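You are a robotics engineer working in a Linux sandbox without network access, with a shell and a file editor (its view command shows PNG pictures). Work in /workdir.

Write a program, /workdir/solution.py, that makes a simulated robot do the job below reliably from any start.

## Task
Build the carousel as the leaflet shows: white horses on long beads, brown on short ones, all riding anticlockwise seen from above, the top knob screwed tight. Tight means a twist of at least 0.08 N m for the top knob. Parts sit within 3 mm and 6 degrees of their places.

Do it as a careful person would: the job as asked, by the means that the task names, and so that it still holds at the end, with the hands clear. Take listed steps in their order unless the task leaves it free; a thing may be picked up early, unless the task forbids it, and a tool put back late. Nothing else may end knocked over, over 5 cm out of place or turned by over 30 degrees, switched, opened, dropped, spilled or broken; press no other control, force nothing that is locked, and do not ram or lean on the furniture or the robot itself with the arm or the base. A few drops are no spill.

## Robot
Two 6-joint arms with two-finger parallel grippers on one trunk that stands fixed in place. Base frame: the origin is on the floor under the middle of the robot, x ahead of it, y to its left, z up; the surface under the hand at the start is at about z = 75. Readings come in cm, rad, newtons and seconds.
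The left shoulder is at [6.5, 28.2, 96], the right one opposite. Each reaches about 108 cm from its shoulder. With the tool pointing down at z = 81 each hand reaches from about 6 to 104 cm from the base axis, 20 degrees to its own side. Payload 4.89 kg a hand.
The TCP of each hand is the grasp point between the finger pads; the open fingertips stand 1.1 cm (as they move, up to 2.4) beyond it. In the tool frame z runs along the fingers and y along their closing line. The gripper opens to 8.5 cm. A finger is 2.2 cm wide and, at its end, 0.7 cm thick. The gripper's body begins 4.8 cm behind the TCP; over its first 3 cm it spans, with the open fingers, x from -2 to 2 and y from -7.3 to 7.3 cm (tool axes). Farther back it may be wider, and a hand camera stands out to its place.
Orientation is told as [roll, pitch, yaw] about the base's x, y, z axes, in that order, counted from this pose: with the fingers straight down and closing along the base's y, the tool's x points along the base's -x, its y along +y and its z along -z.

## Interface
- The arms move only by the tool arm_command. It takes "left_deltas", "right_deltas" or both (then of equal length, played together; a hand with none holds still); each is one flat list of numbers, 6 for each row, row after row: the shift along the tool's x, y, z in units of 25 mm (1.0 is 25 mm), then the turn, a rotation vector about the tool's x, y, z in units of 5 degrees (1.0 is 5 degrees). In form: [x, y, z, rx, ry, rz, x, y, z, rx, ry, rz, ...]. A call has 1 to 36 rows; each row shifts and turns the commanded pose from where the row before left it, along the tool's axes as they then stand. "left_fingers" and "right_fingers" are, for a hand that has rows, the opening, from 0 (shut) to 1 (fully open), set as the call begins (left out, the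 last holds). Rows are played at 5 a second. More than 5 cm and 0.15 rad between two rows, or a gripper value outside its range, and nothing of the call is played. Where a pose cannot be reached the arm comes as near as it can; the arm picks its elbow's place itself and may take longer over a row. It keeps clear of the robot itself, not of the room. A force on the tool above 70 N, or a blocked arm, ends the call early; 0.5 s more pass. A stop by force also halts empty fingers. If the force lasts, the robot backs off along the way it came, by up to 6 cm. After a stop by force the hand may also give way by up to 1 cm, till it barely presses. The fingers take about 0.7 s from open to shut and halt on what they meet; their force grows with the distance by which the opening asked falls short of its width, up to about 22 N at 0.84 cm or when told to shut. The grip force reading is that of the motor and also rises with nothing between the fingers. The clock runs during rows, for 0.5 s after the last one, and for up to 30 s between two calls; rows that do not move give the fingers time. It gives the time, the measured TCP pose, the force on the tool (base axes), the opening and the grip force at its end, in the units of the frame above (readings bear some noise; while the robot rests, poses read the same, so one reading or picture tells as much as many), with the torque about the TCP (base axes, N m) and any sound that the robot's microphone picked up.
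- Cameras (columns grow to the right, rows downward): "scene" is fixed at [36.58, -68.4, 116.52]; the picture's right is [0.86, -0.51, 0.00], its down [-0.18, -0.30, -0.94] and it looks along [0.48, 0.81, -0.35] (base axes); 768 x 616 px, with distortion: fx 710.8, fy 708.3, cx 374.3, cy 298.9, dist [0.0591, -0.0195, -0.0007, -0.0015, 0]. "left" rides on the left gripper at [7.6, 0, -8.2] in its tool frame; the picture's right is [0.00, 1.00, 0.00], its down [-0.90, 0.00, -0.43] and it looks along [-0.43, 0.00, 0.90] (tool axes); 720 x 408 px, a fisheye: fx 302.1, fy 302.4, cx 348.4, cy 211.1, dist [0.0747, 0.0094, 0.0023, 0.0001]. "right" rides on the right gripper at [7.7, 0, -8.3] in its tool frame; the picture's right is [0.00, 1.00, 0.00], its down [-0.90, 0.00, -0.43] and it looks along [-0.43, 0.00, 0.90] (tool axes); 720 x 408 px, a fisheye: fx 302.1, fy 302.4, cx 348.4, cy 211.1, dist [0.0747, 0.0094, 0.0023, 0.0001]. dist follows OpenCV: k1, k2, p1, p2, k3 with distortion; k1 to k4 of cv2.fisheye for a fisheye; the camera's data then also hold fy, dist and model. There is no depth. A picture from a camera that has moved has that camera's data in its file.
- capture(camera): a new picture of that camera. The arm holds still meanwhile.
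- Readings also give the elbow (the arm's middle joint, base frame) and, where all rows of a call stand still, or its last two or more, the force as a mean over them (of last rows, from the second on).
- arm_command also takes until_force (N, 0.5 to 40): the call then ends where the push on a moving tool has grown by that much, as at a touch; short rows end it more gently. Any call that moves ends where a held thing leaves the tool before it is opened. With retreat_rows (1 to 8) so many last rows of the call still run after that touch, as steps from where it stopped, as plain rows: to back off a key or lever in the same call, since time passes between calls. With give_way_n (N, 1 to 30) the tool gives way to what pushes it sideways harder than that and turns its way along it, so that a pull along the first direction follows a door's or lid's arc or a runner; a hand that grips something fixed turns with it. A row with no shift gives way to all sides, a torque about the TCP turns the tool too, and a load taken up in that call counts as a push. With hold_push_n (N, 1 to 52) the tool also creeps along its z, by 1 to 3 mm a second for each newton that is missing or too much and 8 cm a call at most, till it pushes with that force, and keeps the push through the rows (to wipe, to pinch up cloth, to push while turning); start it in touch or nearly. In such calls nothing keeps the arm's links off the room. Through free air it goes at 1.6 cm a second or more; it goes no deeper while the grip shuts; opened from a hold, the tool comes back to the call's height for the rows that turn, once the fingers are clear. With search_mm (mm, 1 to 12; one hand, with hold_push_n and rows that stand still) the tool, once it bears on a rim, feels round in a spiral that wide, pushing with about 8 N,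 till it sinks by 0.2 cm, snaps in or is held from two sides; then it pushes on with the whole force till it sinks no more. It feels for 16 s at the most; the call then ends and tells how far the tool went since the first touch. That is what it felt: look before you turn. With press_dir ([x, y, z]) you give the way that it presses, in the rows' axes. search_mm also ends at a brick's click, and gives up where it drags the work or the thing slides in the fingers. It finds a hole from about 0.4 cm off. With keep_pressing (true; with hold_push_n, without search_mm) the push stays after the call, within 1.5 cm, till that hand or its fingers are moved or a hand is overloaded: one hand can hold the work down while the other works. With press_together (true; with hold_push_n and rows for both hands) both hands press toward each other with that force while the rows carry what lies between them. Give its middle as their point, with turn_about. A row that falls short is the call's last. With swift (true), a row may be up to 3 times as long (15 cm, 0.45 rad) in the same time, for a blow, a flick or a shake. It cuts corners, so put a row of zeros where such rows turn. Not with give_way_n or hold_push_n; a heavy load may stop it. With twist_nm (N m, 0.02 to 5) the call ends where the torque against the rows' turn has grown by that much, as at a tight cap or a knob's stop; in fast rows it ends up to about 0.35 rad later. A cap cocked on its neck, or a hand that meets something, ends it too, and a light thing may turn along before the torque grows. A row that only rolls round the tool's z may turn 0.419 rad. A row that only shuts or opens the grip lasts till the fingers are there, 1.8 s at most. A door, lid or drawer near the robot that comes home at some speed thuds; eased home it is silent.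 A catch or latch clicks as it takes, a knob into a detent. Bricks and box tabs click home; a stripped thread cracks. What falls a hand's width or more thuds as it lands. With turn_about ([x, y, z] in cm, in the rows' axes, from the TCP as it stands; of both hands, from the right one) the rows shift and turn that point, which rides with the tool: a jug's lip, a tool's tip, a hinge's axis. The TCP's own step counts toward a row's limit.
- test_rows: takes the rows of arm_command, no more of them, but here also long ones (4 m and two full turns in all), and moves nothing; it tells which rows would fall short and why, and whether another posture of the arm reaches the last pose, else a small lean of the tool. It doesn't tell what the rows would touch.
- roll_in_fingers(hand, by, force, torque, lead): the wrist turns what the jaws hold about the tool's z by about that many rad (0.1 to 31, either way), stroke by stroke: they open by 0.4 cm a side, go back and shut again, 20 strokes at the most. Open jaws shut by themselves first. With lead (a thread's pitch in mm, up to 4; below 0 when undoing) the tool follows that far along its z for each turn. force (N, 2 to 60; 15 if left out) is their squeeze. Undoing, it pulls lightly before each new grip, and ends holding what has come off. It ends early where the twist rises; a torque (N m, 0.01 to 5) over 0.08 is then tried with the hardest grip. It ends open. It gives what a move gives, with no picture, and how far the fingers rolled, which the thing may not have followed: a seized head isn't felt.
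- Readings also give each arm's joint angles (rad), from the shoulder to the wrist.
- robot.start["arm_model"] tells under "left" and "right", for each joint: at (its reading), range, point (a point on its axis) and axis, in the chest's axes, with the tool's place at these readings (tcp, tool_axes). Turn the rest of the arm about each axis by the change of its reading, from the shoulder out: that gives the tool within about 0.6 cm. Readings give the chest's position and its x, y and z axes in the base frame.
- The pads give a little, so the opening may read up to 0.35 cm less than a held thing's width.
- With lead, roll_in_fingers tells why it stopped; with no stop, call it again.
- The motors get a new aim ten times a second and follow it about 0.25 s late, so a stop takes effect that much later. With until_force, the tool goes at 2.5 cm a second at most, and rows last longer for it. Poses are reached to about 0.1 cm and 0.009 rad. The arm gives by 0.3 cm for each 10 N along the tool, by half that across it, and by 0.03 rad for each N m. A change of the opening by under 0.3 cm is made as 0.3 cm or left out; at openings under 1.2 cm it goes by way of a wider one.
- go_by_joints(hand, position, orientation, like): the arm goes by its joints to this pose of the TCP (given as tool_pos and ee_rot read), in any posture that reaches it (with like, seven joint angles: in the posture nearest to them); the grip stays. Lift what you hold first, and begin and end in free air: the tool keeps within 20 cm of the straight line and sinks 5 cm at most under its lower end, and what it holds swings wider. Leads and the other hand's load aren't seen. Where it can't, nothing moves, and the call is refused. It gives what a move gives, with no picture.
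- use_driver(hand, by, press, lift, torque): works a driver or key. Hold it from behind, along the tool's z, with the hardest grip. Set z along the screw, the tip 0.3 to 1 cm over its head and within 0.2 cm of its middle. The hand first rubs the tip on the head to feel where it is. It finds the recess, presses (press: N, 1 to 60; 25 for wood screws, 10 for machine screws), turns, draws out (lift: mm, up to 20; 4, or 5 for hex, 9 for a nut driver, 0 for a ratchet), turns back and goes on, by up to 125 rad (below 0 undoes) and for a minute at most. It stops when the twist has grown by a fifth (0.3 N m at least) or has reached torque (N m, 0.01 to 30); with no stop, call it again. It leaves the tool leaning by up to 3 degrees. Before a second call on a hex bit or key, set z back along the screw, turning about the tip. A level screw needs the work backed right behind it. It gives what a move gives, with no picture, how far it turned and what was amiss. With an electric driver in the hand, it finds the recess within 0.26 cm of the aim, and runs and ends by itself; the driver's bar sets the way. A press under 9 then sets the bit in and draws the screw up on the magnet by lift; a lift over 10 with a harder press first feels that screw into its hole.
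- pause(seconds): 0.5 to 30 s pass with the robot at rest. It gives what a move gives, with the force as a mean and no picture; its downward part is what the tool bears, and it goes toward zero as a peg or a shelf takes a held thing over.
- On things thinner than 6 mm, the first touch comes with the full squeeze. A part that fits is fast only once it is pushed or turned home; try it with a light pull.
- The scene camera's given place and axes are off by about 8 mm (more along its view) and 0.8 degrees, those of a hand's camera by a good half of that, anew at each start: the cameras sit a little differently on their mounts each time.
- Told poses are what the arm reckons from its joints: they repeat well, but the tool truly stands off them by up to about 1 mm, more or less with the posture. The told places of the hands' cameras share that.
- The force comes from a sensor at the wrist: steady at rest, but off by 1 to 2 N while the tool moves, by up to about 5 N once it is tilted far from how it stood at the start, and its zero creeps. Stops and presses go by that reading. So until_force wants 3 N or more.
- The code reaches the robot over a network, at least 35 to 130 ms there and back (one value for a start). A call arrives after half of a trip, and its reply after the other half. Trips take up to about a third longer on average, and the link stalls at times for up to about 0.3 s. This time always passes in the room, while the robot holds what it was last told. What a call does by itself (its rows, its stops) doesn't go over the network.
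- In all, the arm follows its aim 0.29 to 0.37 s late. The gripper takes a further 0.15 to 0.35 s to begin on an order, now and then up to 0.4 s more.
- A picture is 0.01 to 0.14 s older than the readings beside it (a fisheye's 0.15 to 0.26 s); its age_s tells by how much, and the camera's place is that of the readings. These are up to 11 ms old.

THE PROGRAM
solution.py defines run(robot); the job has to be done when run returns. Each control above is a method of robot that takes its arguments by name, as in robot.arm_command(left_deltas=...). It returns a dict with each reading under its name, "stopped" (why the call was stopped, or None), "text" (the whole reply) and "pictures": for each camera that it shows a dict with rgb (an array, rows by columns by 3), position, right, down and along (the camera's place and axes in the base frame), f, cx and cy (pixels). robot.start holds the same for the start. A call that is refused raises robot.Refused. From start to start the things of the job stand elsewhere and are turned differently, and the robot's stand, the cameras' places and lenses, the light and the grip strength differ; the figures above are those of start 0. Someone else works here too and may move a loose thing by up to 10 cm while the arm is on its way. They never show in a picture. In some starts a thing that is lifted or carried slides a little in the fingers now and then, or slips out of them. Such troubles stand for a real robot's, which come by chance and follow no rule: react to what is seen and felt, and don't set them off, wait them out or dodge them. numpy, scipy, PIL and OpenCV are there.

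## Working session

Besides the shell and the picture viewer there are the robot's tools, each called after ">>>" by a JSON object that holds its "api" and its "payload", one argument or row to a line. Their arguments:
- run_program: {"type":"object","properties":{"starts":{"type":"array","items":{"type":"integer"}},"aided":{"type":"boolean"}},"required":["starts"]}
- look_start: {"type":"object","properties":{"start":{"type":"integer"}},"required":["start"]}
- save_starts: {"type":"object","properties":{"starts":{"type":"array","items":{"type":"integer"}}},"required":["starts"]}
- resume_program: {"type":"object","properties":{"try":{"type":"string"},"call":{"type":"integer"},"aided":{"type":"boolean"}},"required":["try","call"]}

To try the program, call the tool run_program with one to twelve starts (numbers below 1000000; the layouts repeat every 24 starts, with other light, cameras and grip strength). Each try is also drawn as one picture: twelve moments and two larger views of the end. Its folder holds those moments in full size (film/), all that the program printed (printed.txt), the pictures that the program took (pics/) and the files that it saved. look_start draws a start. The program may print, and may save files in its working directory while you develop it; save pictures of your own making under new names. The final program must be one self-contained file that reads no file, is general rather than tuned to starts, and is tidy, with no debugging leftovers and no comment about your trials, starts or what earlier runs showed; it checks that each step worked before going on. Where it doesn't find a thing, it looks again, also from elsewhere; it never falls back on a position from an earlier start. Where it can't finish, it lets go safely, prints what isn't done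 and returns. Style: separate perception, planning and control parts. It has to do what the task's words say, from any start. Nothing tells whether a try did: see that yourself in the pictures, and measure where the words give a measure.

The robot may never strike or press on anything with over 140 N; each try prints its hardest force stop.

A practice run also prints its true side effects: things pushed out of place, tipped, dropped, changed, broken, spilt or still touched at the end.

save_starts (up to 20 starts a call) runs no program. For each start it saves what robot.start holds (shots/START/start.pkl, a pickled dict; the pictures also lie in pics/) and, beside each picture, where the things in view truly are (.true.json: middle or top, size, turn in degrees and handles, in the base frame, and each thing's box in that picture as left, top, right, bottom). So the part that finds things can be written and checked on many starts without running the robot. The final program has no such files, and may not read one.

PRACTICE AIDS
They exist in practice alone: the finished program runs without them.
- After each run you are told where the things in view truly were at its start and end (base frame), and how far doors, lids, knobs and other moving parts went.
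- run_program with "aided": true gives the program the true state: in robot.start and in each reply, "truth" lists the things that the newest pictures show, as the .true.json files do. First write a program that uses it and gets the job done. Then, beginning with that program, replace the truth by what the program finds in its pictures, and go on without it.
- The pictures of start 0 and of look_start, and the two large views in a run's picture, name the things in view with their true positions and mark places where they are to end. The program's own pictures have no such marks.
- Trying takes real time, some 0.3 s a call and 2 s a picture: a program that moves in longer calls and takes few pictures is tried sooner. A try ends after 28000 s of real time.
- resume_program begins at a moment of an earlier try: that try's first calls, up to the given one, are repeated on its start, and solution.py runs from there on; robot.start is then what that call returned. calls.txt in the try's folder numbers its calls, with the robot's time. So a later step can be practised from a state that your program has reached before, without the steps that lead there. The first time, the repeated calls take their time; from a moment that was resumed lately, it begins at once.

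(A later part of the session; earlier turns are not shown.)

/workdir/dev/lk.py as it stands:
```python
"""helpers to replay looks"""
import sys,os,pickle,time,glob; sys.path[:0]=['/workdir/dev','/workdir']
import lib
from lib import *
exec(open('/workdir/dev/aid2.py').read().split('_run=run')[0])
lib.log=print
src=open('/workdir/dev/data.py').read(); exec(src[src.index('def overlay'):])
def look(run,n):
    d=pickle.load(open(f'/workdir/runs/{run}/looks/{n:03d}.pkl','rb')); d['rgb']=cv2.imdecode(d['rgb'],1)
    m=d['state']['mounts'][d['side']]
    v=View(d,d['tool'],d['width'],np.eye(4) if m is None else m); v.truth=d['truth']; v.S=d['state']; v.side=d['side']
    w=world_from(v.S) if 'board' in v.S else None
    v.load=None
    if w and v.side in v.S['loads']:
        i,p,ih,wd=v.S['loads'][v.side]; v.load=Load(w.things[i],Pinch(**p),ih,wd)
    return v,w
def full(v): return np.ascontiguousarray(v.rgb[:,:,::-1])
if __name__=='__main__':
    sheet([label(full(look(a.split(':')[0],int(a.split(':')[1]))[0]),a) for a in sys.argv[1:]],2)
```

>>> {"api": "run_program", "payload": {
  "starts": [2,7,8,20,22,13,11,18],
  "aided": true
}}

```text
start 2: the program ran to its end; ended at 143 s after 68 calls; force stops 0; side effects: none; picture: runs/014_start2/film.png
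truly, at the start (base frame, cm): carousel deck middle [91.5, 28.4, 77.6], turned -139.0 degrees; centre column middle [74.9, 12.4, 80.1], turned 174.0 degrees; striped canopy middle [91.5, -28.0, 78.1], turned -90.0 degrees; carousel pole middle [79.0, 24.5, 81.2], turned -90.0 degrees; long bead middle [72.4, -11.8, 77.4], turned 89.0 degrees; carousel horse middle [101.3, -12.8, 77.8], turned 78.0 degrees; carousel pole middle [79.0, 19.5, 81.2], turned -90.0 degrees; short bead middle [70.1, -18.1, 76.6], turned 37.0 degrees; carousel horse middle [101.3, 5.8, 77.8], turned -97.0 degrees; carousel pole middle [79.0, 14.5, 81.2], turned -90.0 degrees; long bead middle [79.0, -25.5, 77.4], turned -90.0 degrees; carousel horse middle [69.8, 5.4, 78.7], turned -38.0 degrees; carousel pole middle [79.0, 9.5, 81.2], turned -90.0 degrees; short bead middle [77.3, 0.3, 76.6], turned -102.0 degrees; carousel horse middle [77.4, -8.6, 78.7], turned 46.0 degrees; top knob middle [79.0, -31.5, 77.8], turned -90.0 degrees
truly, at the end (base frame, cm): carousel deck middle [91.5, 28.4, 77.6], turned -139.0 degrees; centre column middle [74.9, 12.4, 80.1], turned 174.0 degrees; striped canopy middle [91.5, -28.0, 78.1], turned -90.0 degrees; carousel pole middle [79.0, 24.5, 81.2], turned -90.0 degrees; long bead middle [72.4, -11.8, 77.4], turned 89.0 degrees; carousel horse middle [70.0, -26.6, 78.7], turned 36.0 degrees; carousel pole middle [79.0, 19.5, 81.2], turned -90.0 degrees; short bead middle [70.1, -18.1, 76.6], turned 37.0 degrees; carousel horse middle [70.0, 20.3, 78.7], turned -84.0 degrees; carousel pole middle [79.0, 14.5, 81.2], turned -90.0 degrees; long bead middle [79.0, -25.5, 77.4], turned -90.0 degrees; carousel horse middle [69.8, 5.4, 78.7], turned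 -38.0 degrees; carousel pole middle [79.0, 9.5, 81.2], turned -90.0 degrees; short bead middle [77.3, 0.3, 76.6], turned -102.0 degrees; carousel horse middle [77.4, -8.6, 78.7], turned 46.0 degrees; top knob middle [79.0, -31.5, 77.8], turned -90.0 degrees
The carousel is built and its knob is tight.

start 7: the program ran to its end; ended at 181 s after 89 calls; force stops 0; side effects: none; picture: runs/014_start7/film.png
truly, at the start (base frame, cm): carousel deck middle [86.5, 22.0, 77.6], turned -90.0 degrees; centre column middle [70.3, 10.7, 80.1], turned -63.0 degrees; striped canopy middle [86.5, -33.0, 78.1], turned -90.0 degrees; carousel pole middle [74.0, 19.5, 81.2], turned -90.0 degrees; long bead middle [96.2, -12.8, 76.5], turned 97.0 degrees; carousel horse middle [68.0, -17.4, 78.7], turned 33.0 degrees; carousel pole middle [74.0, 14.5, 81.2], turned -90.0 degrees; short bead middle [97.1, -17.2, 75.8], turned 96.0 degrees; carousel horse middle [67.3, -23.9, 78.7], turned 7.0 degrees; carousel pole middle [74.0, 9.5, 81.2], turned -90.0 degrees; long bead middle [65.3, -33.1, 77.4], turned -59.0 degrees; carousel horse middle [98.5, 7.0, 75.7], turned -118.0 degrees; carousel pole middle [74.0, 4.5, 81.2], turned -90.0 degrees; short bead middle [89.3, 4.9, 76.6], turned 155.0 degrees; carousel horse middle [70.7, -10.3, 78.7], turned -136.0 degrees; top knob middle [74.0, -36.5, 77.8], turned -90.0 degrees
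truly, at the end (base frame, cm): carousel deck middle [86.5, 22.0, 77.6], turned -90.0 degrees; centre column middle [70.3, 10.7, 80.1], turned -63.0 degrees; striped canopy middle [86.5, -33.0, 78.1], turned -90.0 degrees; carousel pole middle [74.0, 19.5, 81.2], turned -90.0 degrees; long bead middle [64.9, -6.4, 77.4], turned 110.0 degrees; carousel horse middle [68.0, -17.4, 78.7], turned 33.0 degrees; carousel pole middle [74.0, 14.5, 81.2], turned -90.0 degrees; short bead middle [66.5, -41.5, 76.6], turned 49.0 degrees; carousel horse middle [67.3, -23.9, 78.7], turned 7.0 degrees; carousel pole middle [74.0, 9.5, 81.2], turned -90.0 degrees; long bead middle [65.3, -33.1, 77.4], turned -59.0 degrees; carousel horse middle [64.9, 3.5, 76.6], turned -120.0 degrees; carousel pole middle [74.0, 4.5, 81.2], turned -90.0 degrees; short bead middle [89.3, 4.9, 76.6], turned 155.0 degrees; carousel horse middle [70.7, -10.3, 78.7], turned -136.0 degrees; top knob middle [74.0, -36.5, 77.8], turned -90.0 degrees
The carousel is built and its knob is tight.

start 8: the program ran to its end; ended at 117 s after 52 calls; force stops 0; side effects: none; picture: runs/014_start8/film.png
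truly, at the start (base frame, cm): carousel deck middle [91.5, 22.0, 77.6], turned -90.0 degrees; centre column middle [71.8, 22.2, 80.1], turned 52.0 degrees; striped canopy middle [91.5, -33.0, 78.1], turned -90.0 degrees; carousel pole middle [79.0, 19.5, 81.2], turned -90.0 degrees; long bead middle [73.4, -4.6, 77.4], turned 107.0 degrees; carousel horse middle [72.2, -20.6, 78.7], turned -155.0 degrees; carousel pole middle [79.0, 14.5, 81.2], turned -90.0 degrees; short bead middle [83.2, 4.6, 76.6], turned 123.0 degrees; carousel horse middle [98.5, -17.6, 78.7], turned -145.0 degrees; carousel pole middle [79.0, 9.5, 81.2], turned -90.0 degrees; long bead middle [79.0, -30.5, 77.4], turned -90.0 degrees; carousel horse middle [103.5, -5.5, 77.8], turned 91.0 degrees; carousel pole middle [79.0, 4.5, 81.2], turned -90.0 degrees; short bead middle [69.5, -4.1, 76.6], turned -77.0 degrees; carousel horse middle [74.3, 13.6, 78.7], turned -114.0 degrees; top knob middle [79.0, -36.5, 77.8], turned -90.0 degrees
truly, at the end (base frame, cm): carousel deck middle [91.5, 22.0, 77.6], turned -90.0 degrees; centre column middle [71.8, 22.2, 80.1], turned 52.0 degrees; striped canopy middle [91.5, -33.0, 78.1], turned -90.0 degrees; carousel pole middle [79.0, 19.5, 81.2], turned -90.0 degrees; long bead middle [73.4, -4.6, 77.4], turned 107.0 degrees; carousel horse middle [72.2, -20.6, 78.7], turned -155.0 degrees; carousel pole middle [79.0, 14.5, 81.2], turned -90.0 degrees; short bead middle [83.2, 4.6, 76.6], turned 123.0 degrees; carousel horse middle [98.5, -17.6, 78.7], turned -145.0 degrees; carousel pole middle [79.0, 9.5, 81.2], turned -90.0 degrees; long bead middle [79.0, -30.5, 77.4], turned -90.0 degrees; carousel horse middle [69.8, -12.5, 78.7],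 turned 180.0 degrees; carousel pole middle [79.0, 4.5, 81.2], turned -90.0 degrees; short bead middle [69.5, -4.1, 76.6], turned -77.0 degrees; carousel horse middle [74.3, 13.6, 78.7], turned -114.0 degrees; top knob middle [79.0, -36.5, 77.8], turned -90.0 degrees
The carousel is built and its knob is tight.

start 20: the program ran to its end; ended at 252 s after 113 calls; force stops 0; side effects: none; picture: runs/014_start20/film.png
truly, at the start (base frame, cm): carousel deck middle [89.4, 34.0, 77.6], turned -179.0 degrees; centre column middle [65.8, 20.8, 80.1], turned 101.0 degrees; striped canopy middle [86.5, -23.0, 78.1], turned -90.0 degrees; carousel pole middle [74.0, 29.5, 81.2], turned -90.0 degrees; long bead middle [70.0, -8.7, 77.4], turned -57.0 degrees; carousel horse middle [96.5, 6.5, 77.8], turned 77.0 degrees; carousel pole middle [74.0, 24.5, 81.2], turned -90.0 degrees; short bead middle [96.8, -5.6, 75.8], turned 84.0 degrees; carousel horse middle [69.3, -1.4, 78.7], turned 63.0 degrees; carousel pole middle [74.0, 19.5, 81.2], turned -90.0 degrees; long bead middle [74.0, -20.5, 77.4], turned -90.0 degrees; carousel horse middle [87.0, 21.6, 78.7], turned 169.0 degrees; carousel pole middle [74.0, 14.5, 81.2], turned -90.0 degrees; short bead middle [68.5, 4.7, 76.6], turned 150.0 degrees; carousel horse middle [98.2, 17.1, 75.7], turned -102.0 degrees; top knob middle [74.0, -26.5, 77.8], turned -90.0 degrees
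truly, at the end (base frame, cm): carousel deck middle [89.4, 34.0, 77.6], turned -179.0 degrees; centre column middle [65.8, 20.8, 80.1], turned 101.0 degrees; striped canopy middle [86.5, -23.0, 78.1], turned -90.0 degrees; carousel pole middle [74.0, 29.5, 81.2], turned -90.0 degrees; long bead middle [70.0, -8.7, 77.4], turned -57.0 degrees; carousel horse middle [66.0, 12.4, 78.7], turned -84.0 degrees; carousel pole middle [74.0, 24.5, 81.2], turned -90.0 degrees; short bead middle [98.6, -7.0, 75.8], turned 150.0 degrees; carousel horse middle [69.3, -1.4, 78.7], turned 63.0 degrees; carousel pole middle [74.0, 19.5, 81.2], turned -90.0 degrees; long bead middle [74.0, -20.5, 77.4], turned -90.0 degrees; carousel horse middle [87.0, 21.6, 78.7], turned 169.0 degrees; carousel pole middle [74.0, 14.5, 81.2], turned -90.0 degrees; short bead middle [68.5, 4.7, 76.6], turned 150.0 degrees; carousel horse middle [65.1, 29.5, 76.6], turned -96.0 degrees; top knob middle [74.0, -26.5, 77.8], turned -90.0 degrees
The carousel is built and its knob is tight.

start 22: the program ran to its end; ended at 139 s after 68 calls; force stops 0; side effects: none; picture: runs/014_start22/film.png
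truly, at the start (base frame, cm): carousel deck middle [94.3, 28.5, 77.6], turned -132.0 degrees; centre column middle [76.5, 28.0, 80.1], turned 16.0 degrees; striped canopy middle [91.5, -28.0, 78.1], turned -90.0 degrees; carousel pole middle [79.0, 24.5, 81.2], turned -90.0 degrees; long bead middle [80.3, -17.0, 77.4], turned -124.0 degrees; carousel horse middle [69.2, -17.0, 78.7], turned 45.0 degrees; carousel pole middle [79.0, 19.5, 81.2], turned -90.0 degrees; short bead middle [72.2, 11.3, 76.6], turned -173.0 degrees; carousel horse middle [103.4, -14.7, 75.7], turned -136.0 degrees; carousel pole middle [79.0, 14.5, 81.2], turned -90.0 degrees; long bead middle [69.9, -35.3, 77.4], turned 78.0 degrees; carousel horse middle [101.2, -4.4, 77.8], turned 99.0 degrees; carousel pole middle [79.0, 9.5, 81.2], turned -90.0 degrees; short bead middle [87.8, -17.4, 76.6], turned -138.0 degrees; carousel horse middle [77.2, -0.6, 78.7], turned -23.0 degrees; top knob middle [79.0, -31.5, 77.8], turned -90.0 degrees
truly, at the end (base frame, cm): carousel deck middle [94.3, 28.5, 77.6], turned -132.0 degrees; centre column middle [76.5, 28.0, 80.1], turned 16.0 degrees; striped canopy middle [91.5, -28.0, 78.1], turned -90.0 degrees; carousel pole middle [79.0, 24.5, 81.2], turned -90.0 degrees; long bead middle [80.3, -17.0, 77.4], turned -124.0 degrees; carousel horse middle [69.2, -17.0, 78.7], turned 45.0 degrees; carousel pole middle [79.0, 19.5, 81.2], turned -90.0 degrees; short bead middle [72.2, 11.3, 76.6], turned -173.0 degrees; carousel horse middle [71.0, -26.5, 76.6], turned -144.0 degrees; carousel pole middle [79.0, 14.5, 81.2], turned -90.0 degrees; long bead middle [69.9, -35.3, 77.4], turned 78.0 degrees; carousel horse middle [69.9, -6.7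, 78.7], turned -132.0 degrees; carousel pole middle [79.0, 9.5, 81.2], turned -90.0 degrees; short bead middle [87.8, -17.4, 76.6], turned -138.0 degrees; carousel horse middle [77.2, -0.6, 78.7], turned -23.0 degrees; top knob middle [79.0, -31.5, 77.8], turned -90.0 degrees
The carousel is built and its knob is tight.

start 13: the program ran to its end; ended at 159 s after 72 calls; force stops 0; side effects: none; picture: runs/014_start13/film.png
truly, at the start (base frame, cm): carousel deck middle [96.8, 37.6, 77.6], turned 110.0 degrees; centre column middle [74.0, 15.0, 80.1], turned 49.0 degrees; striped canopy middle [91.5, -23.0, 78.1], turned -90.0 degrees; carousel pole middle [79.0, 29.5, 81.2], turned -90.0 degrees; long bead middle [69.2, 14.4, 77.4], turned -38.0 degrees; carousel horse middle [103.3, -5.7, 77.8], turned -49.0 degrees; carousel pole middle [79.0, 24.5, 81.2], turned -90.0 degrees; short bead middle [101.0, 7.8, 75.7], turned -144.0 degrees; carousel horse middle [91.2, -7.6, 78.7], turned 45.0 degrees; carousel pole middle [79.0, 19.5, 81.2], turned -90.0 degrees; long bead middle [69.3, -28.1, 77.4], turned 22.0 degrees; carousel horse middle [70.6, 30.6, 78.7], turned -172.0 degrees; carousel pole middle [79.0, 14.5, 81.2], turned -90.0 degrees; short bead middle [69.7, -1.0, 76.6], turned -42.0 degrees; carousel horse middle [71.4, 5.3, 78.7], turned 132.0 degrees; top knob middle [79.0, -26.5, 77.8], turned -90.0 degrees
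truly, at the end (base frame, cm): carousel deck middle [96.8, 37.6, 77.6], turned 110.0 degrees; centre column middle [74.0, 15.0, 80.1], turned 49.0 degrees; striped canopy middle [91.5, -23.0, 78.1], turned -90.0 degrees; carousel pole middle [79.0, 29.5, 81.2], turned -90.0 degrees; long bead middle [69.2, 14.4, 77.4], turned -38.0 degrees; carousel horse middle [71.2, -9.6, 78.7], turned -60.0 degrees; carousel pole middle [79.0, 24.5, 81.2], turned -90.0 degrees; short bead middle [69.3, 22.4, 76.6], turned -136.0 degrees; carousel horse middle [91.2, -7.6, 78.7], turned 45.0 degrees; carousel pole middle [79.0, 19.5, 81.2], turned -90.0 degrees; long bead middle [69.3, -28.1, 77.4], turned 22.0 degrees; carousel horse middle [70.6, 30.6, 78.7], turned -172.0 degrees; carousel pole middle [79.0, 14.5, 81.2], turned -90.0 degrees; short bead middle [69.7, -1.0, 76.6], turned -42.0 degrees; carousel horse middle [71.4, 5.3, 78.7], turned 132.0 degrees; top knob middle [79.0, -26.5, 77.8], turned -90.0 degrees
The carousel is built and its knob is tight.

start 11: the program ran to its end; ended at 103 s after 52 calls; force stops 0; side effects: none; picture: runs/014_start11/film.png
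truly, at the start (base frame, cm): carousel deck middle [93.6, 24.1, 77.6], turned -78.0 degrees; centre column middle [71.5, 0.4, 80.1], turned 54.0 degrees; striped canopy middle [91.5, -33.0, 78.1], turned -90.0 degrees; carousel pole middle [79.0, 19.5, 81.2], turned -90.0 degrees; long bead middle [90.8, -16.9, 77.4], turned -121.0 degrees; carousel horse middle [75.7, -10.9, 78.7], turned -3.0 degrees; carousel pole middle [79.0, 14.5, 81.2], turned -90.0 degrees; short bead middle [70.5, -14.5, 76.6], turned -28.0 degrees; carousel horse middle [95.6, -21.6, 78.7], turned -156.0 degrees; carousel pole middle [79.0, 9.5, 81.2], turned -90.0 degrees; long bead middle [79.0, -30.5, 77.4], turned -90.0 degrees; carousel horse middle [73.8, 21.5, 78.7], turned 112.0 degrees; carousel pole middle [79.0, 4.5, 81.2], turned -90.0 degrees; short bead middle [83.6, -16.5, 76.6], turned -54.0 degrees; carousel horse middle [100.6, 2.9, 78.2], turned -71.0 degrees; top knob middle [79.0, -36.5, 77.8], turned -90.0 degrees
truly, at the end (base frame, cm): carousel deck middle [93.6, 24.1, 77.6], turned -78.0 degrees; centre column middle [71.5, 0.4, 80.1], turned 54.0 degrees; striped canopy middle [91.5, -33.0, 78.1], turned -90.0 degrees; carousel pole middle [79.0, 19.5, 81.2], turned -90.0 degrees; long bead middle [90.8, -16.9, 77.4], turned -121.0 degrees; carousel horse middle [75.7, -10.9, 78.7], turned -3.0 degrees; carousel pole middle [79.0, 14.5, 81.2], turned -90.0 degrees; short bead middle [70.5, -14.5, 76.6], turned -28.0 degrees; carousel horse middle [95.6, -21.6, 78.7], turned -156.0 degrees; carousel pole middle [79.0, 9.5, 81.2], turned -90.0 degrees; long bead middle [79.0, -30.5, 77.4], turned -90.0 degrees; carousel horse middle [73.8, 21.5, 78.7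], turned 112.0 degrees; carousel pole middle [79.0, 4.5, 81.2], turned -90.0 degrees; short bead middle [83.6, -16.5, 76.6], turned -54.0 degrees; carousel horse middle [70.2, 9.5, 78.7], turned -59.0 degrees; top knob middle [79.0, -36.5, 77.8], turned -90.0 degrees
The carousel is built and its knob is tight.

start 18: the program ran to its end; ended at 136 s after 66 calls; force stops 0; side effects: none; picture: runs/014_start18/film.png
truly, at the start (base frame, cm): carousel deck middle [95.4, 35.1, 77.6], turned 167.0 degrees; centre column middle [72.2, 16.8, 80.1], turned -138.0 degrees; striped canopy middle [91.5, -18.0, 78.1], turned -90.0 degrees; carousel pole middle [79.0, 34.5, 81.2], turned -90.0 degrees; long bead middle [104.1, -2.7, 76.5], turned 180.0 degrees; carousel horse middle [72.2, 22.1, 78.7], turned 165.0 degrees; carousel pole middle [79.0, 29.5, 81.2], turned -90.0 degrees; short bead middle [71.6, 9.1, 76.6], turned -55.0 degrees; carousel horse middle [93.7, -5.7, 78.7], turned 10.0 degrees; carousel pole middle [79.0, 24.5, 81.2], turned -90.0 degrees; long bead middle [79.0, -15.5, 77.4], turned -90.0 degrees; carousel horse middle [70.2, 28.7, 78.7], turned 72.0 degrees; carousel pole middle [79.0, 19.5, 81.2], turned -90.0 degrees; short bead middle [80.0, 11.8, 76.6], turned 168.0 degrees; carousel horse middle [76.2, 5.6, 78.7], turned 66.0 degrees; top knob middle [79.0, -21.5, 77.8], turned -90.0 degrees
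truly, at the end (base frame, cm): carousel deck middle [95.4, 35.1, 77.6], turned 167.0 degrees; centre column middle [72.2, 16.8, 80.1], turned -138.0 degrees; striped canopy middle [91.5, -18.0, 78.1], turned -90.0 degrees; carousel pole middle [79.0, 34.5, 81.2], turned -90.0 degrees; long bead middle [104.1, -2.7, 76.5], turned 180.0 degrees; carousel horse middle [72.2, 22.1, 78.7], turned 165.0 degrees; carousel pole middle [79.0, 29.5, 81.2], turned -90.0 degrees; short bead middle [71.6, 9.1, 76.6], turned -55.0 degrees; carousel horse middle [93.7, -5.7, 78.7], turned 10.0 degrees; carousel pole middle [79.0, 24.5, 81.2], turned -90.0 degrees; long bead middle [79.0, -15.5, 77.4], turned -90.0 degrees; carousel horse middle [70.2, 28.7, 78.7], turned 72.0 degrees; carousel pole middle [79.0, 19.5, 81.2], turned -90.0 degrees; short bead middle [80.0, 11.8, 76.6], turned 168.0 degrees; carousel horse middle [76.2, 5.6, 78.7], turned 66.0 degrees; top knob middle [79.0, -21.5, 77.8], turned -90.0 degrees
The carousel is built and its knob is tight.
```

```bash
cd /workdir; for s in 20 18; do echo "=== $s"; grep -v "^      \.\|cand\|sup 0.00 n 0" runs/014_start$s/log.txt | cut -c1-190 | grep -v "LOOK [0-9] "; done
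```

```text
=== 20
leaflet [sup 0.92 n 680] [100.38   0.35  75.9 ] -2.245369620182421
WORLD call 34 [84.91  4.41 75.9 ] deck [89.2 33.8 77.6]; canopy [ 86.4 -23.   78.1]; column [65.8 20.7 80.1]; pole [73.9 19.4 81.2]; pole [74.  24.4 81.2]; pole [74.  29.4 81.2]; pole [73.9 
WORLD call 34 [84.91  4.41 75.9 ] deck [89.2 33.8 77.6]; canopy [ 86.4 -23.   78.1]; column [65.8 20.7 80.1]; pole [73.9 19.4 81.2]; pole [74.  24.4 81.2]; pole [74.  29.4 81.2]; pole [73.9 
FETCH white horse [96.37  6.41 77.79] left (25, 15) w 2.4 open 3.5 cost 1.5 [-0.89  0.57  4.37]
   LOOK 10 call 38 cpu 22 horse [96.5, 6.5, 77.8] y77 t0 z75.0; horse [98.2, 17.1, 75.7] y-102 t90 z75.0; horse [87.0, 21.6, 78.7] y169 t0 z75.9
   examine white horse [sup 0.86 n 162] [0.09 0.03 0.  ]
   LOOK 11 call 44 cpu 22 horse [96.7, 6.5, 80.4] y78 t3 z77.4; horse [98.2, 17.1, 75.7] y-102 t90 z75.0; bead [96.8, -5.6, 75.8] y84 t90 z74.7
   held white horse [sup 0.70 n 102] [ 0.02 -0.23 -0.16] [-1.45 -1.91  0.95]
ASIDE white horse [65.91 12.41 75.9 ] (-136, 13) cost 1.3
   LOOK 12 call 48 cpu 23 horse [66.0, 12.2, 80.8] y-84 t0 z78.0; bead [68.5, 4.7, 76.6] y150 t0 z75.9; pole [74.0, 14.5, 81.2] y-90 t0 z75.9
   held white horse [sup 0.79 n 100] [ 0.18 -0.06 -0.06] [ 0.06 -0.31  0.54]
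FETCH brown horse [97.97 16.99 75.74] left (-18, 32) w 5.1 open 6.5 cost 2.0 [-1.21  0.31  4.32]
   LOOK 13 call 55 cpu 29 horse [98.2, 17.1, 75.7] y-102 t90 z75.0; horse [87.0, 21.6, 78.7] y169 t0 z75.9; deck [89.4, 34.0, 77.6] y-179 t0 z75.9
   examine brown horse [sup 0.86 n 160] [ 0.07  0.01 -0.02]
   near white horse [sup 0.25 n 22]
   LOOK 14 call 61 cpu 29 horse [98.2, 17.0, 78.3] y-103 t90 z77.6; horse [87.0, 21.6, 78.7] y169 t0 z75.9; deck [89.4, 34.0, 77.6] y-179 t0 z75.9
   held brown horse [sup 0.77 n 208] [0.07 0.14 0.11] [-0.78  1.08 -0.03]
ASIDE brown horse [62.14 29.85 76.65] (-10, 33) cost 8.9
   LOOK 15 call 64 cpu 29 horse [65.0, 29.6, 78.9] y-96 t89 z78.1; column [65.8, 20.8, 80.1] y101 t0 z75.9; pole [74.0, 29.5, 81.2] y-90 t0 z75.9
   held brown horse [sup 0.83 n 214] [-0.    0.03 -0.  ] [ 0.15 -0.1   0.13]
FETCH short bead [96.72 -5.63 75.89] right (-5, 45) w 1.8 open 2.8 cost 2.9 [-1.71  0.16  4.16]
   LOOK 16 call 73 cpu 33 bead [96.8, -5.6, 75.8] y84 t90 z74.7; canopy [86.5, -23.0, 78.1] y-90 t0 z75.9; bead [70.0, -8.7, 77.4] y-57 t0 z75.9
   examine short bead [sup 0.75 n 50] [-0.08  0.05 -0.01]
TROUBLE Mislaid the fingers didn't close on the part
   LOOK 17 call 84 cpu 34 
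   LOOK 18 call 87 cpu 34 
   LOOK 19 call 90 cpu 34 
   LOOK 20 call 93 cpu 34 horse [87.0, 21.6, 78.7] y169 t0 z75.9; pole [74.0, 24.5, 81.2] y-90 t0 z75.9; pole [74.0, 19.5, 81.2] y-90 t0 z75.9
   LOOK 21 call 96 cpu 34 
   LOOK 22 call 100 cpu 34 
   LOOK 23 call 103 cpu 34 bead [74.0, -20.5, 77.4] y-90 t0 z75.9; knob [74.0, -26.5, 77.8] y-90 t0 z75.9; canopy [86.5, -23.0, 78.1] y-90 t0 z75.9
   LOOK 24 call 106 cpu 34 
   LOOK 25 call 109 cpu 34 
   LOOK 26 call 112 cpu 34 
leaflet [sup 0.92 n 780] [100.41   0.39  75.9 ] -2.3246293695273708
WORLD call 113 [84.91  4.41 75.9 ] deck [89.2 33.8 77.6]; canopy [ 86.5 -23.   78.1]; column [65.8 20.7 80.1]; pole [73.9 24.3 81.2]; pole [73.9 19.4 81.2]; pole [74.  29.3 81.2]; pole [73.9
WORLD call 113 [84.91  4.41 75.9 ] deck [89.2 33.8 77.6]; canopy [ 86.5 -23.   78.1]; column [65.8 20.7 80.1]; pole [73.9 24.3 81.2]; pole [73.9 19.4 81.2]; pole [74.  29.3 81.2]; pole [73.9
=== 18
leaflet [sup 0.94 n 564] [107.08  10.22  75.9 ] 0.8489950344794909
WORLD call 34 [89.92  9.48 75.9 ] deck [95.3 35.1 77.6]; canopy [ 91.4 -18.   78.1]; column [72.1 16.8 80.1]; pole [78.9 29.5 81.2]; pole [78.9 24.5 81.2]; pole [78.9 34.4 81.2]; pole [79.  
   LOOK 10 call 37 cpu 22 
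   LOOK 11 call 40 cpu 23 
   LOOK 12 call 43 cpu 23 
   LOOK 13 call 46 cpu 23 
   LOOK 14 call 49 cpu 23 
   LOOK 15 call 53 cpu 23 
   LOOK 16 call 56 cpu 23 
   LOOK 17 call 59 cpu 23 
   LOOK 18 call 62 cpu 23 
   LOOK 19 call 65 cpu 23 
leaflet [sup 0.95 n 737] [107.08  10.25  75.9 ] 0.8164024144642384
WORLD call 66 [89.92  9.48 75.9 ] deck [95.4 35.1 77.6]; canopy [ 91.4 -18.   78.1]; column [72.2 16.8 80.1]; pole [78.9 29.5 81.2]; pole [79.  24.5 81.2]; pole [79.  34.4 81.2]; pole [79.  
WORLD call 66 [89.92  9.48 75.9 ] deck [95.4 35.1 77.6]; canopy [ 91.4 -18.   78.1]; column [72.2 16.8 80.1]; pole [78.9 29.5 81.2]; pole [79.  24.5 81.2]; pole [79.  34.4 81.2]; pole [79.  
WORLD call 66 [89.92  9.48 75.9 ] deck [95.4 35.1 77.6]; canopy [ 91.4 -18.   78.1]; column [72.2 16.8 80.1]; pole [78.9 29.5 81.2]; pole [79.  24.5 81.2]; pole [79.  34.4 81.2]; pole [79.  
```

```bash
cd /workdir; grep "^      \.7[0-9]\|^      \.8[0-3]" runs/014_start20/log.txt | cut -c1-200; grep "cand.*bead" runs/014_start20/log.txt; grep WORLD runs/014_start20/log.txt | tail -1;  grep "cand.*bead" runs/014_start18/log.txt; grep WORLD runs/014_start18/log.txt | tail -1; for s in 2 7 8 22 13 11; do echo "=== $s"; grep -v "^      \.\|cand\|sup 0.00 n 0\|^WORLD\|^leaflet" runs/014_start$s/log.txt | cut -c1-130 | grep -v "LOOK [0-9] "; done
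```

```text
      .71 r t 170.7 n 46 [93.02 -5.23 82.21] e [-0.05  0.05  0.07] F [ 0.7 -0.4 -1. ] -0.02 w 2.84 right_fin  
      .74 r t 173.1 n 1 [92.97 -5.15 82.17] e [-0.02  0.01  0.04] F [ 0.9  0.6 -0.8] -0.13 w 2.84   
      .75 r t 175.9 n 10 [94.76 -5.26 77.99] e [0.06 0.06 0.02] F [ 0.9  0.3 -0.8] -0.09 w 2.84 until_for  
      .76 r t 176.9 n 1 [94.68 -5.3  78.01] e [0.02 0.07 0.05] F [ 1.   0.2 -0.9] -0.09 w 2.84   
      .77 r t 178.5 n 1 [94.68 -5.3  78.01] e [0.01 0.06 0.05] F [ 1.   0.5 -1.1] -0.12 w 0.0 right_fin  
      .78 r t 179.9 n 1 [94.68 -5.3  78.02] e [0.01 0.05 0.05] F [ 1.   0.4 -1.1] -0.1 w 2.81 right_fin  
      .79 r t 181.3 n 3 [92.99 -5.14 82.1 ] e [-0.    0.02 -0.03] F [ 1.3  0.6 -1. ] -0.15 w 2.81   
      .81 r t 192.0 n 45 [ 53.02 -38.9  108.01] e [0.02 0.1  0.01] F [ 0.9  0.5 -0.8] -0.02 w 2.81   
      .82 l t 197.5 n 23 [ 64.09  23.38 108.96] e [ 0.05  0.01 -0.04] F [0.3 0.4 1.1] 0.01 w 8.51 left_fing  
   cand long bead 0.65 0.87 160.5 [69.97 -8.72 77.4 ] 1.0
   cand long bead 0.65 0.9 152.0 [ 73.93 -20.53  77.4 ] 1.0
   cand short bead 0.53 0.76 152.0 [96.72 -5.63 75.89] 0.0
   cand short bead 0.42 0.72 188.0 [68.42  4.6  76.6 ] 1.0
   cand long bead 0.65 0.9 160.0 [ 73.91 -20.5   77.4 ] 1.0
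   cand long bead 0.64 0.89 185.5 [69.95 -8.7  77.41] 1.0
   cand short bead 0.46 0.65 178.5 [98.53 -7.05 75.9 ] 0.0
   cand short bead 0.43 0.73 183.0 [68.4   4.58 76.59] 1.0
WORLD call 113 [84.91  4.41 75.9 ] deck [89.2 33.8 77.6]; canopy [ 86.5 -23.   78.1]; column [65.8 20.7 80.1]; pole [73.9 24.3 81.2]; pole [73.9 19.4 81.2]; pole [74.  29.3 81.2]; pole [73.9 14.4 81.2]; white horse [65.9 12.3 78.7]; white horse [86.8 21.5 78.7]; brown horse [69.2 -1.4 78.7]; brown horse [65.  29.4 76.7] lying; knob [ 73.9 -26.5  77.8]; long bead [ 73.9 -20.5  77.4]; long bead [70.  -8.7 77.4]; short bead [98.5 -7.1 75.9] lying; short bead [68.4  4.6 76.6]
   cand long bead 0.62 0.85 171.5 [ 78.89 -15.52  77.41] 1.0
   cand long bead 0.54 0.83 206.5 [104.04  -2.66  76.5 ] 1.0
   cand short bead 0.67 0.65 174.0 [71.55  9.09 76.6 ] 1.0
   cand short bead 0.62 0.65 168.0 [79.94 11.81 76.6 ] 1.0
   cand long bead 0.66 0.93 172.5 [ 78.87 -15.51  77.41] 1.0
   cand long bead 0.57 0.85 204.0 [104.03  -2.68  76.49] 1.0
   cand short bead 0.71 0.62 173.0 [71.54  9.08 76.6 ] 1.0
   cand short bead 0.65 0.63 166.5 [79.97 11.8  76.6 ] 1.0
   cand short bead 0.12 0.62 172.5 [71.57  9.09 76.6 ] 1.0
   cand short bead 0.05 0.62 172.5 [71.57  9.09 76.6 ] 1.0
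WORLD call 66 [89.92  9.48 75.9 ] deck [95.4 35.1 77.6]; canopy [ 91.4 -18.   78.1]; column [72.2 16.8 80.1]; pole [78.9 29.5 81.2]; pole [79.  24.5 81.2]; pole [79.  34.4 81.2]; pole [79.  19.5 81.2]; white horse [70.1 28.7 78.7]; brown horse [93.6 -5.7 78.7]; brown horse [76.1  5.6 78.7]; knob [ 78.9 -21.5  77.8]; long bead [ 78.9 -15.5  77.4]; long bead [104.   -2.7  76.5]; short bead [80.  11.8 76.6]; short bead [71.5  9.1 76.6]
=== 2
FETCH white horse [101.23 -12.83  77.8 ] right (-152, -48) w 2.2 open 3.5 cost 1.4 [-3.23 -0.98  2.97]
   LOOK 10 call 37 cpu 20 horse [101.3, -12.8, 77.8] y78 t0 z75.0; horse [101.3, 5.8, 77.8] y-97 t0 z75.0; canopy [91.5, -28.0, 78
   examine white horse [sup 0.63 n 236] [0.12 0.09 0.01]
   LOOK 11 call 43 cpu 20 horse [101.3, -12.8, 80.4] y78 t0 z77.6; horse [101.3, 5.8, 77.8] y-97 t0 z75.0; canopy [91.5, -28.0, 78
   held white horse [sup 0.58 n 306] [-0.01  0.1   0.03] [ 0.5   0.32 -0.97]
   slid? [sup 0.57 n 304] [-0.01  0.11  0.03] [ 0.57  0.38 -1.01]
ASIDE white horse [ 69.87 -26.6   75.9 ] (166, -49) cost 2.0
   LOOK 12 call 46 cpu 22 horse [70.0, -26.6, 80.7] y36 t1 z77.9; bead [79.0, -25.5, 77.4] y-90 t0 z75.9; knob [79.0, -31.5, 77.8]
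   held white horse [sup 0.67 n 310] [0.01 0.   0.  ] [-0.43 -0.16  0.1 ]
FETCH brown horse [101.15   5.77  77.79] left (135, -37) w 2.2 open 3.5 cost 1.8 [-2.51  1.3   3.5 ]
   LOOK 13 call 54 cpu 24 horse [101.3, 5.8, 77.8] y-97 t0 z75.0; pole [79.0, 9.5, 81.2] y-90 t0 z75.9; pole [79.0, 14.5, 81.2] y-
   examine brown horse [sup 0.78 n 257] [ 0.01  0.06 -0.05]
   LOOK 14 call 60 cpu 24 horse [101.2, 5.8, 80.3] y-96 t6 z77.3; pole [79.0, 9.5, 81.2] y-90 t0 z75.9; bead [77.3, 0.3, 76.6] y-1
   held brown horse [sup 0.74 n 336] [ 0.19 -0.31 -0.02] [-5.19 -1.15  0.6 ]
ASIDE brown horse [69.87 20.4  75.9 ] (148, -42) cost 1.3
   LOOK 15 call 63 cpu 24 horse [70.0, 20.3, 80.9] y-84 t1 z78.0; column [74.9, 12.4, 80.1] y174 t0 z75.9; pole [79.0, 19.5, 81.2]
   held brown horse [sup 0.77 n 328] [-0.02 -0.02  0.  ] [-0.51  0.1   0.28]
=== 7
FETCH white horse [98.64  7.13 75.74] left (149, -34) w 5.1 open 6.5 cost 2.2 [-1.13  0.66  4.31]
   LOOK 10 call 37 cpu 25 horse [98.5, 7.0, 75.7] y-118 t90 z75.0; bead [89.3, 4.9, 76.6] y155 t0 z75.9; deck [86.5, 22.0, 77.6] y
   examine white horse [sup 0.52 n 242] [-0.    0.08 -0.01]
   LOOK 11 call 44 cpu 25 horse [98.6, 7.1, 78.3] y-119 t90 z77.6; bead [89.3, 4.9, 76.6] y155 t0 z75.9; deck [86.5, 22.0, 77.6] y
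   held white horse [sup 0.47 n 238] [-0.14  0.1   0.21] [0.08 0.73 0.21]
   slid? [sup 0.47 n 237] [-0.14  0.11  0.23] [0.09 0.81 0.22]
   swung? [sup 0.46 n 240] [-0.14  0.11  0.22] [0.11 0.88 0.13]
ASIDE white horse [62.75  5.13 76.65] (148, -33) cost 7.9
   LOOK 12 call 47 cpu 28 horse [64.9, 3.5, 78.8] y-121 t90 z78.0; column [70.3, 10.7, 80.1] y-63 t0 z75.9; pole [74.0, 4.5, 81.2]
   held white horse [sup 0.61 n 238] [-0.01  0.02 -0.01] [ 0.2   0.32 -0.06]
   slid? [sup 0.62 n 238] [-0.01  0.02 -0.01] [ 0.2   0.33 -0.07]
FETCH long bead [ 96.23 -12.85  76.5 ] right (-180, -30) w 1.8 open 3.3 cost 0.7 [-1.16  0.    4.35]
   LOOK 13 call 55 cpu 30 bead [96.2, -12.8, 76.5] y97 t0 z75.0; bead [97.1, -17.2, 75.8] y96 t90 z74.7; bead [89.3, 4.9, 76.6] y1
   examine long bead [sup 0.70 n 96] [0.18 0.05 0.01]
   LOOK 14 call 61 cpu 30 bead [96.2, -12.9, 79.1] y98 t0 z77.6; bead [97.1, -17.2, 75.8] y96 t90 z74.7; bead [89.3, 4.9, 76.6] y1
   held long bead [sup 0.73 n 60] [ 0.04 -0.02  0.15] [-1.05  0.77  0.01]
ASIDE long bead [65.11 -6.39 75.9 ] (-168, -31) cost 2.6
   LOOK 15 call 64 cpu 30 bead [64.8, -6.4, 79.4] y110 t1 z77.9; horse [70.7, -10.3, 78.7] y-136 t0 z75.9; horse [64.9, 3.5, 76.6]
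   held long bead [sup 0.75 n 62] [-0.06 -0.01  0.02] [0.1 0.5 0. ]
FETCH short bead [ 97.13 -17.25  75.9 ] right (-173, -30) w 1.8 open 3.3 cost 1.0 [-1.16 -0.15  4.35]
   LOOK 16 call 71 cpu 31 bead [97.1, -17.2, 75.8] y96 t90 z74.7; canopy [86.5, -33.0, 78.1] y-90 t0 z75.9; bead [89.3, 4.9, 76.6]
   examine short bead [sup 0.84 n 74] [ 0.17  0.09 -0.  ]
   LOOK 17 call 77 cpu 31 bead [97.0, -17.2, 78.5] y96 t90 z77.3; canopy [86.5, -33.0, 78.1] y-90 t0 z75.9; bead [89.3, 4.9, 76.6]
   held short bead [sup 0.75 n 55] [ 0.04  0.08 -0.08] [-0.97  0.07 -0.  ]
ASIDE short bead [ 66.11 -41.39  75.9 ] (138, 59) cost 3.6
   LOOK 18 call 80 cpu 31 bead [65.9, -41.2, 78.9] y25 t179 z78.2; bead [65.3, -33.1, 77.4] y-59 t0 z75.9; knob [74.0, -36.5, 77.8
   held short bead [sup 0.58 n 54] [-0.08 -0.09 -0.04] [ 0.04 -0.14 -0.01]
   slid? [sup 0.72 n 46] [-0.09 -0.69 -0.13] [-25.71   0.78  -0.22]
ASIDE short bead [ 66.11 -41.39  75.9 ] (162, 33) cost 1.7
   LOOK 19 call 83 cpu 31 bead [66.0, -41.4, 79.2] y51 t153 z78.1; bead [65.3, -33.1, 77.4] y-59 t0 z75.9; knob [74.0, -36.5, 77.8
   held short bead [sup 0.81 n 46] [ 0.03  0.01 -0.08] [ 0.22 -0.08  0.  ]
=== 8
FETCH white horse [103.46  -5.63  77.81] right (-136, -52) w 2.2 open 3.5 cost 2.1 [-1.58 -1.21  4.04]
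   LOOK 10 call 37 cpu 19 horse [103.5, -5.5, 77.8] y91 t0 z75.0; horse [98.5, -17.6, 78.7] y-145 t0 z75.9; bead [83.2, 4.6, 76.6]
   examine white horse [sup 0.62 n 249] [-0.05  0.05  0.03]
   LOOK 11 call 43 cpu 20 horse [103.3, -5.5, 80.3] y89 t2 z77.5; horse [98.5, -17.6, 78.7] y-145 t0 z75.9; bead [83.2, 4.6, 76.6]
   held white horse [sup 0.52 n 308] [-0.02  0.35  0.03] [ 2.17  0.02 -2.17]
   slid? [sup 0.53 n 307] [-0.03  0.37  0.03] [ 2.43  0.19 -2.3 ]
ASIDE white horse [ 69.93 -12.6   75.9 ] (-46, -54) cost 1.8
   LOOK 12 call 46 cpu 21 horse [69.7, -12.5, 80.7] y180 t1 z77.9; horse [72.2, -20.6, 78.7] y-155 t0 z75.9; bead [69.5, -4.1, 76.
   held white horse [sup 0.63 n 310] [ 0.09 -0.03 -0.  ] [-0.02 -0.36  0.12]
=== 22
FETCH white horse [101.17  -4.38  77.81] right (54, 43) w 2.3 open 3.5 cost 2.0 [-1.17 -1.18  4.18]
   LOOK 10 call 37 cpu 18 horse [101.2, -4.4, 77.8] y99 t0 z75.0; horse [103.4, -14.7, 75.7] y-136 t90 z75.0; bead [87.8, -17.4, 7
   examine white horse [sup 0.84 n 120] [-0.   -0.02  0.01]
   LOOK 11 call 44 cpu 18 horse [101.0, -4.3, 80.4] y97 t0 z77.6; horse [103.4, -14.7, 75.7] y-136 t90 z75.0; bead [87.8, -17.4, 7
   held white horse [sup 0.64 n 105] [0.03 0.12 0.06] [-0.13 -0.61 -1.42]
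ASIDE white horse [69.97 -6.52 75.9 ] (-176, 42) cost 1.8
   LOOK 12 call 47 cpu 19 horse [69.8, -6.6, 80.6] y-132 t0 z77.7; horse [69.2, -17.0, 78.7] y45 t0 z75.9; horse [77.2, -0.6, 78.7
   held white horse [sup 0.70 n 96] [-0.13 -0.01  0.08] [-0.29  0.03 -0.22]
FETCH brown horse [103.38 -14.62  75.75] right (32, 51) w 3.6 open 5.0 cost 2.5 [-1.67 -0.96  4.07]
   LOOK 13 call 54 cpu 23 horse [103.4, -14.7, 75.7] y-136 t90 z75.0; bead [87.8, -17.4, 76.6] y-138 t0 z75.9; canopy [91.5, -28.0
   examine brown horse [sup 0.75 n 152] [-0.03 -0.06 -0.  ]
   LOOK 14 call 60 cpu 23 horse [103.3, -14.6, 78.3] y-141 t90 z77.4; bead [87.8, -17.4, 76.6] y-138 t0 z75.9; canopy [91.5, -28.0
   held brown horse [sup 0.80 n 134] [-0.21  0.01 -0.12] [0.11 4.29 0.53]
ASIDE brown horse [ 69.44 -24.17  76.65] (29, 50) cost 8.6
   LOOK 15 call 63 cpu 23 horse [71.1, -26.6, 78.7] y-144 t90 z78.0; horse [69.2, -17.0, 78.7] y45 t0 z75.9; knob [79.0, -31.5, 77
   held brown horse [sup 0.84 n 131] [-0.02  0.04  0.02] [-0.18 -0.02 -0.05]
=== 13
FETCH white horse [103.15  -5.74  77.79] right (-2, 44) w 2.2 open 3.5 cost 1.8 [-1.67 -0.37  4.16]
   LOOK 10 call 38 cpu 23 horse [103.3, -5.7, 77.8] y-49 t0 z75.0; horse [91.2, -7.6, 78.7] y45 t0 z75.9; bead [101.0, 7.8, 75.7] 
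   examine white horse [sup 0.86 n 162] [-0.07 -0.04  0.01]
   LOOK 11 call 45 cpu 23 horse [103.3, -5.7, 80.4] y-48 t0 z77.6; horse [91.2, -7.6, 78.7] y45 t0 z75.9; bead [101.0, 7.8, 75.7] 
   held white horse [sup 0.56 n 110] [-0.03  0.02  0.07] [ 0.53 -0.28  0.64]
   slid? [sup 0.57 n 108] [-0.03  0.02  0.09] [ 0.52 -0.28  0.61]
ASIDE white horse [70.88 -9.54 75.9 ] (-14, 43) cost 0.8
   LOOK 12 call 48 cpu 24 horse [71.2, -9.7, 80.6] y-60 t0 z77.8; bead [69.7, -1.0, 76.6] y-42 t0 z75.9; knob [79.0, -26.5, 77.8] 
   held white horse [sup 0.64 n 112] [ 0.07 -0.02  0.04] [-0.05 -0.09  0.09]
FETCH short bead [100.9    7.77  75.69] left (176, -29) w 1.9 open 3.0 cost 3.7 [-1.13  0.19  4.35]
   LOOK 13 call 57 cpu 26 bead [101.0, 7.8, 75.7] y-144 t0 z75.0; horse [91.2, -7.6, 78.7] y45 t0 z75.9; pole [79.0, 14.5, 81.2] y
   examine short bead [sup 0.57 n 80] [-0.07  0.03 -0.01]
   LOOK 14 call 63 cpu 26 bead [101.0, 7.9, 78.4] y-145 t0 z77.6; horse [91.2, -7.6, 78.7] y45 t0 z75.9; pole [79.0, 14.5, 81.2] y
   held short bead [sup 0.52 n 76] [0.09 0.03 0.13] [0.09 0.35 0.  ]
   slid? [sup 0.71 n 80] [ 0.82 -0.05 -0.32] [-0.56 -0.16  0.13]
ASIDE short bead [69.88 22.46 75.9 ] (-172, -29) cost 1.2
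   LOOK 15 call 66 cpu 26 bead [69.3, 22.5, 79.0] y-133 t1 z78.3; horse [70.6, 30.6, 78.7] y-172 t0 z75.9; bead [69.2, 14.4, 77.4]
   held short bead [sup 0.69 n 78] [-0.03  0.    0.01] [ 0.04  0.15 -0.  ]
=== 11
FETCH brown horse [100.77   3.02  78.22] left (-68, 48) w 1.6 open 3.0 cost 2.0 [-0.74  1.67  4.11]
   LOOK 10 call 37 cpu 20 horse [100.6, 2.9, 78.2] y-71 t14 z74.7; deck [93.6, 24.1, 77.6] y-78 t0 z75.9; pole [79.0, 9.5, 81.2] y
   examine brown horse [sup 0.90 n 230] [-0.02 -0.02 -0.  ]
   LOOK 11 call 43 cpu 20 horse [100.9, 3.1, 80.8] y-67 t14 z77.3; deck [93.6, 24.1, 77.6] y-78 t0 z75.9; pole [79.0, 4.5, 81.2] y
   held brown horse [sup 0.88 n 268] [-0.    0.22 -0.08] [-0.18  0.1   2.75]
ASIDE brown horse [70.11  9.53 75.9 ] (-59, 62) cost 2.2
   LOOK 12 call 46 cpu 20 horse [70.0, 9.5, 80.8] y-59 t2 z77.9; pole [79.0, 9.5, 81.2] y-90 t0 z75.9; pole [79.0, 14.5, 81.2] y-9
   held brown horse [sup 0.82 n 238] [-0.04 -0.06  0.  ] [-0.15 -0.07  0.39]
```

```bash
cd /workdir/dev; python lk.py 014_start20:16 014_start20:25 014_start18:3 014_start18:4 014_start18:8 014_start18:9; ls -la ../v/a.png
```

```text
-rw-r--r-- 1 agent agent 2726406 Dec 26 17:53 ../v/a.png
```

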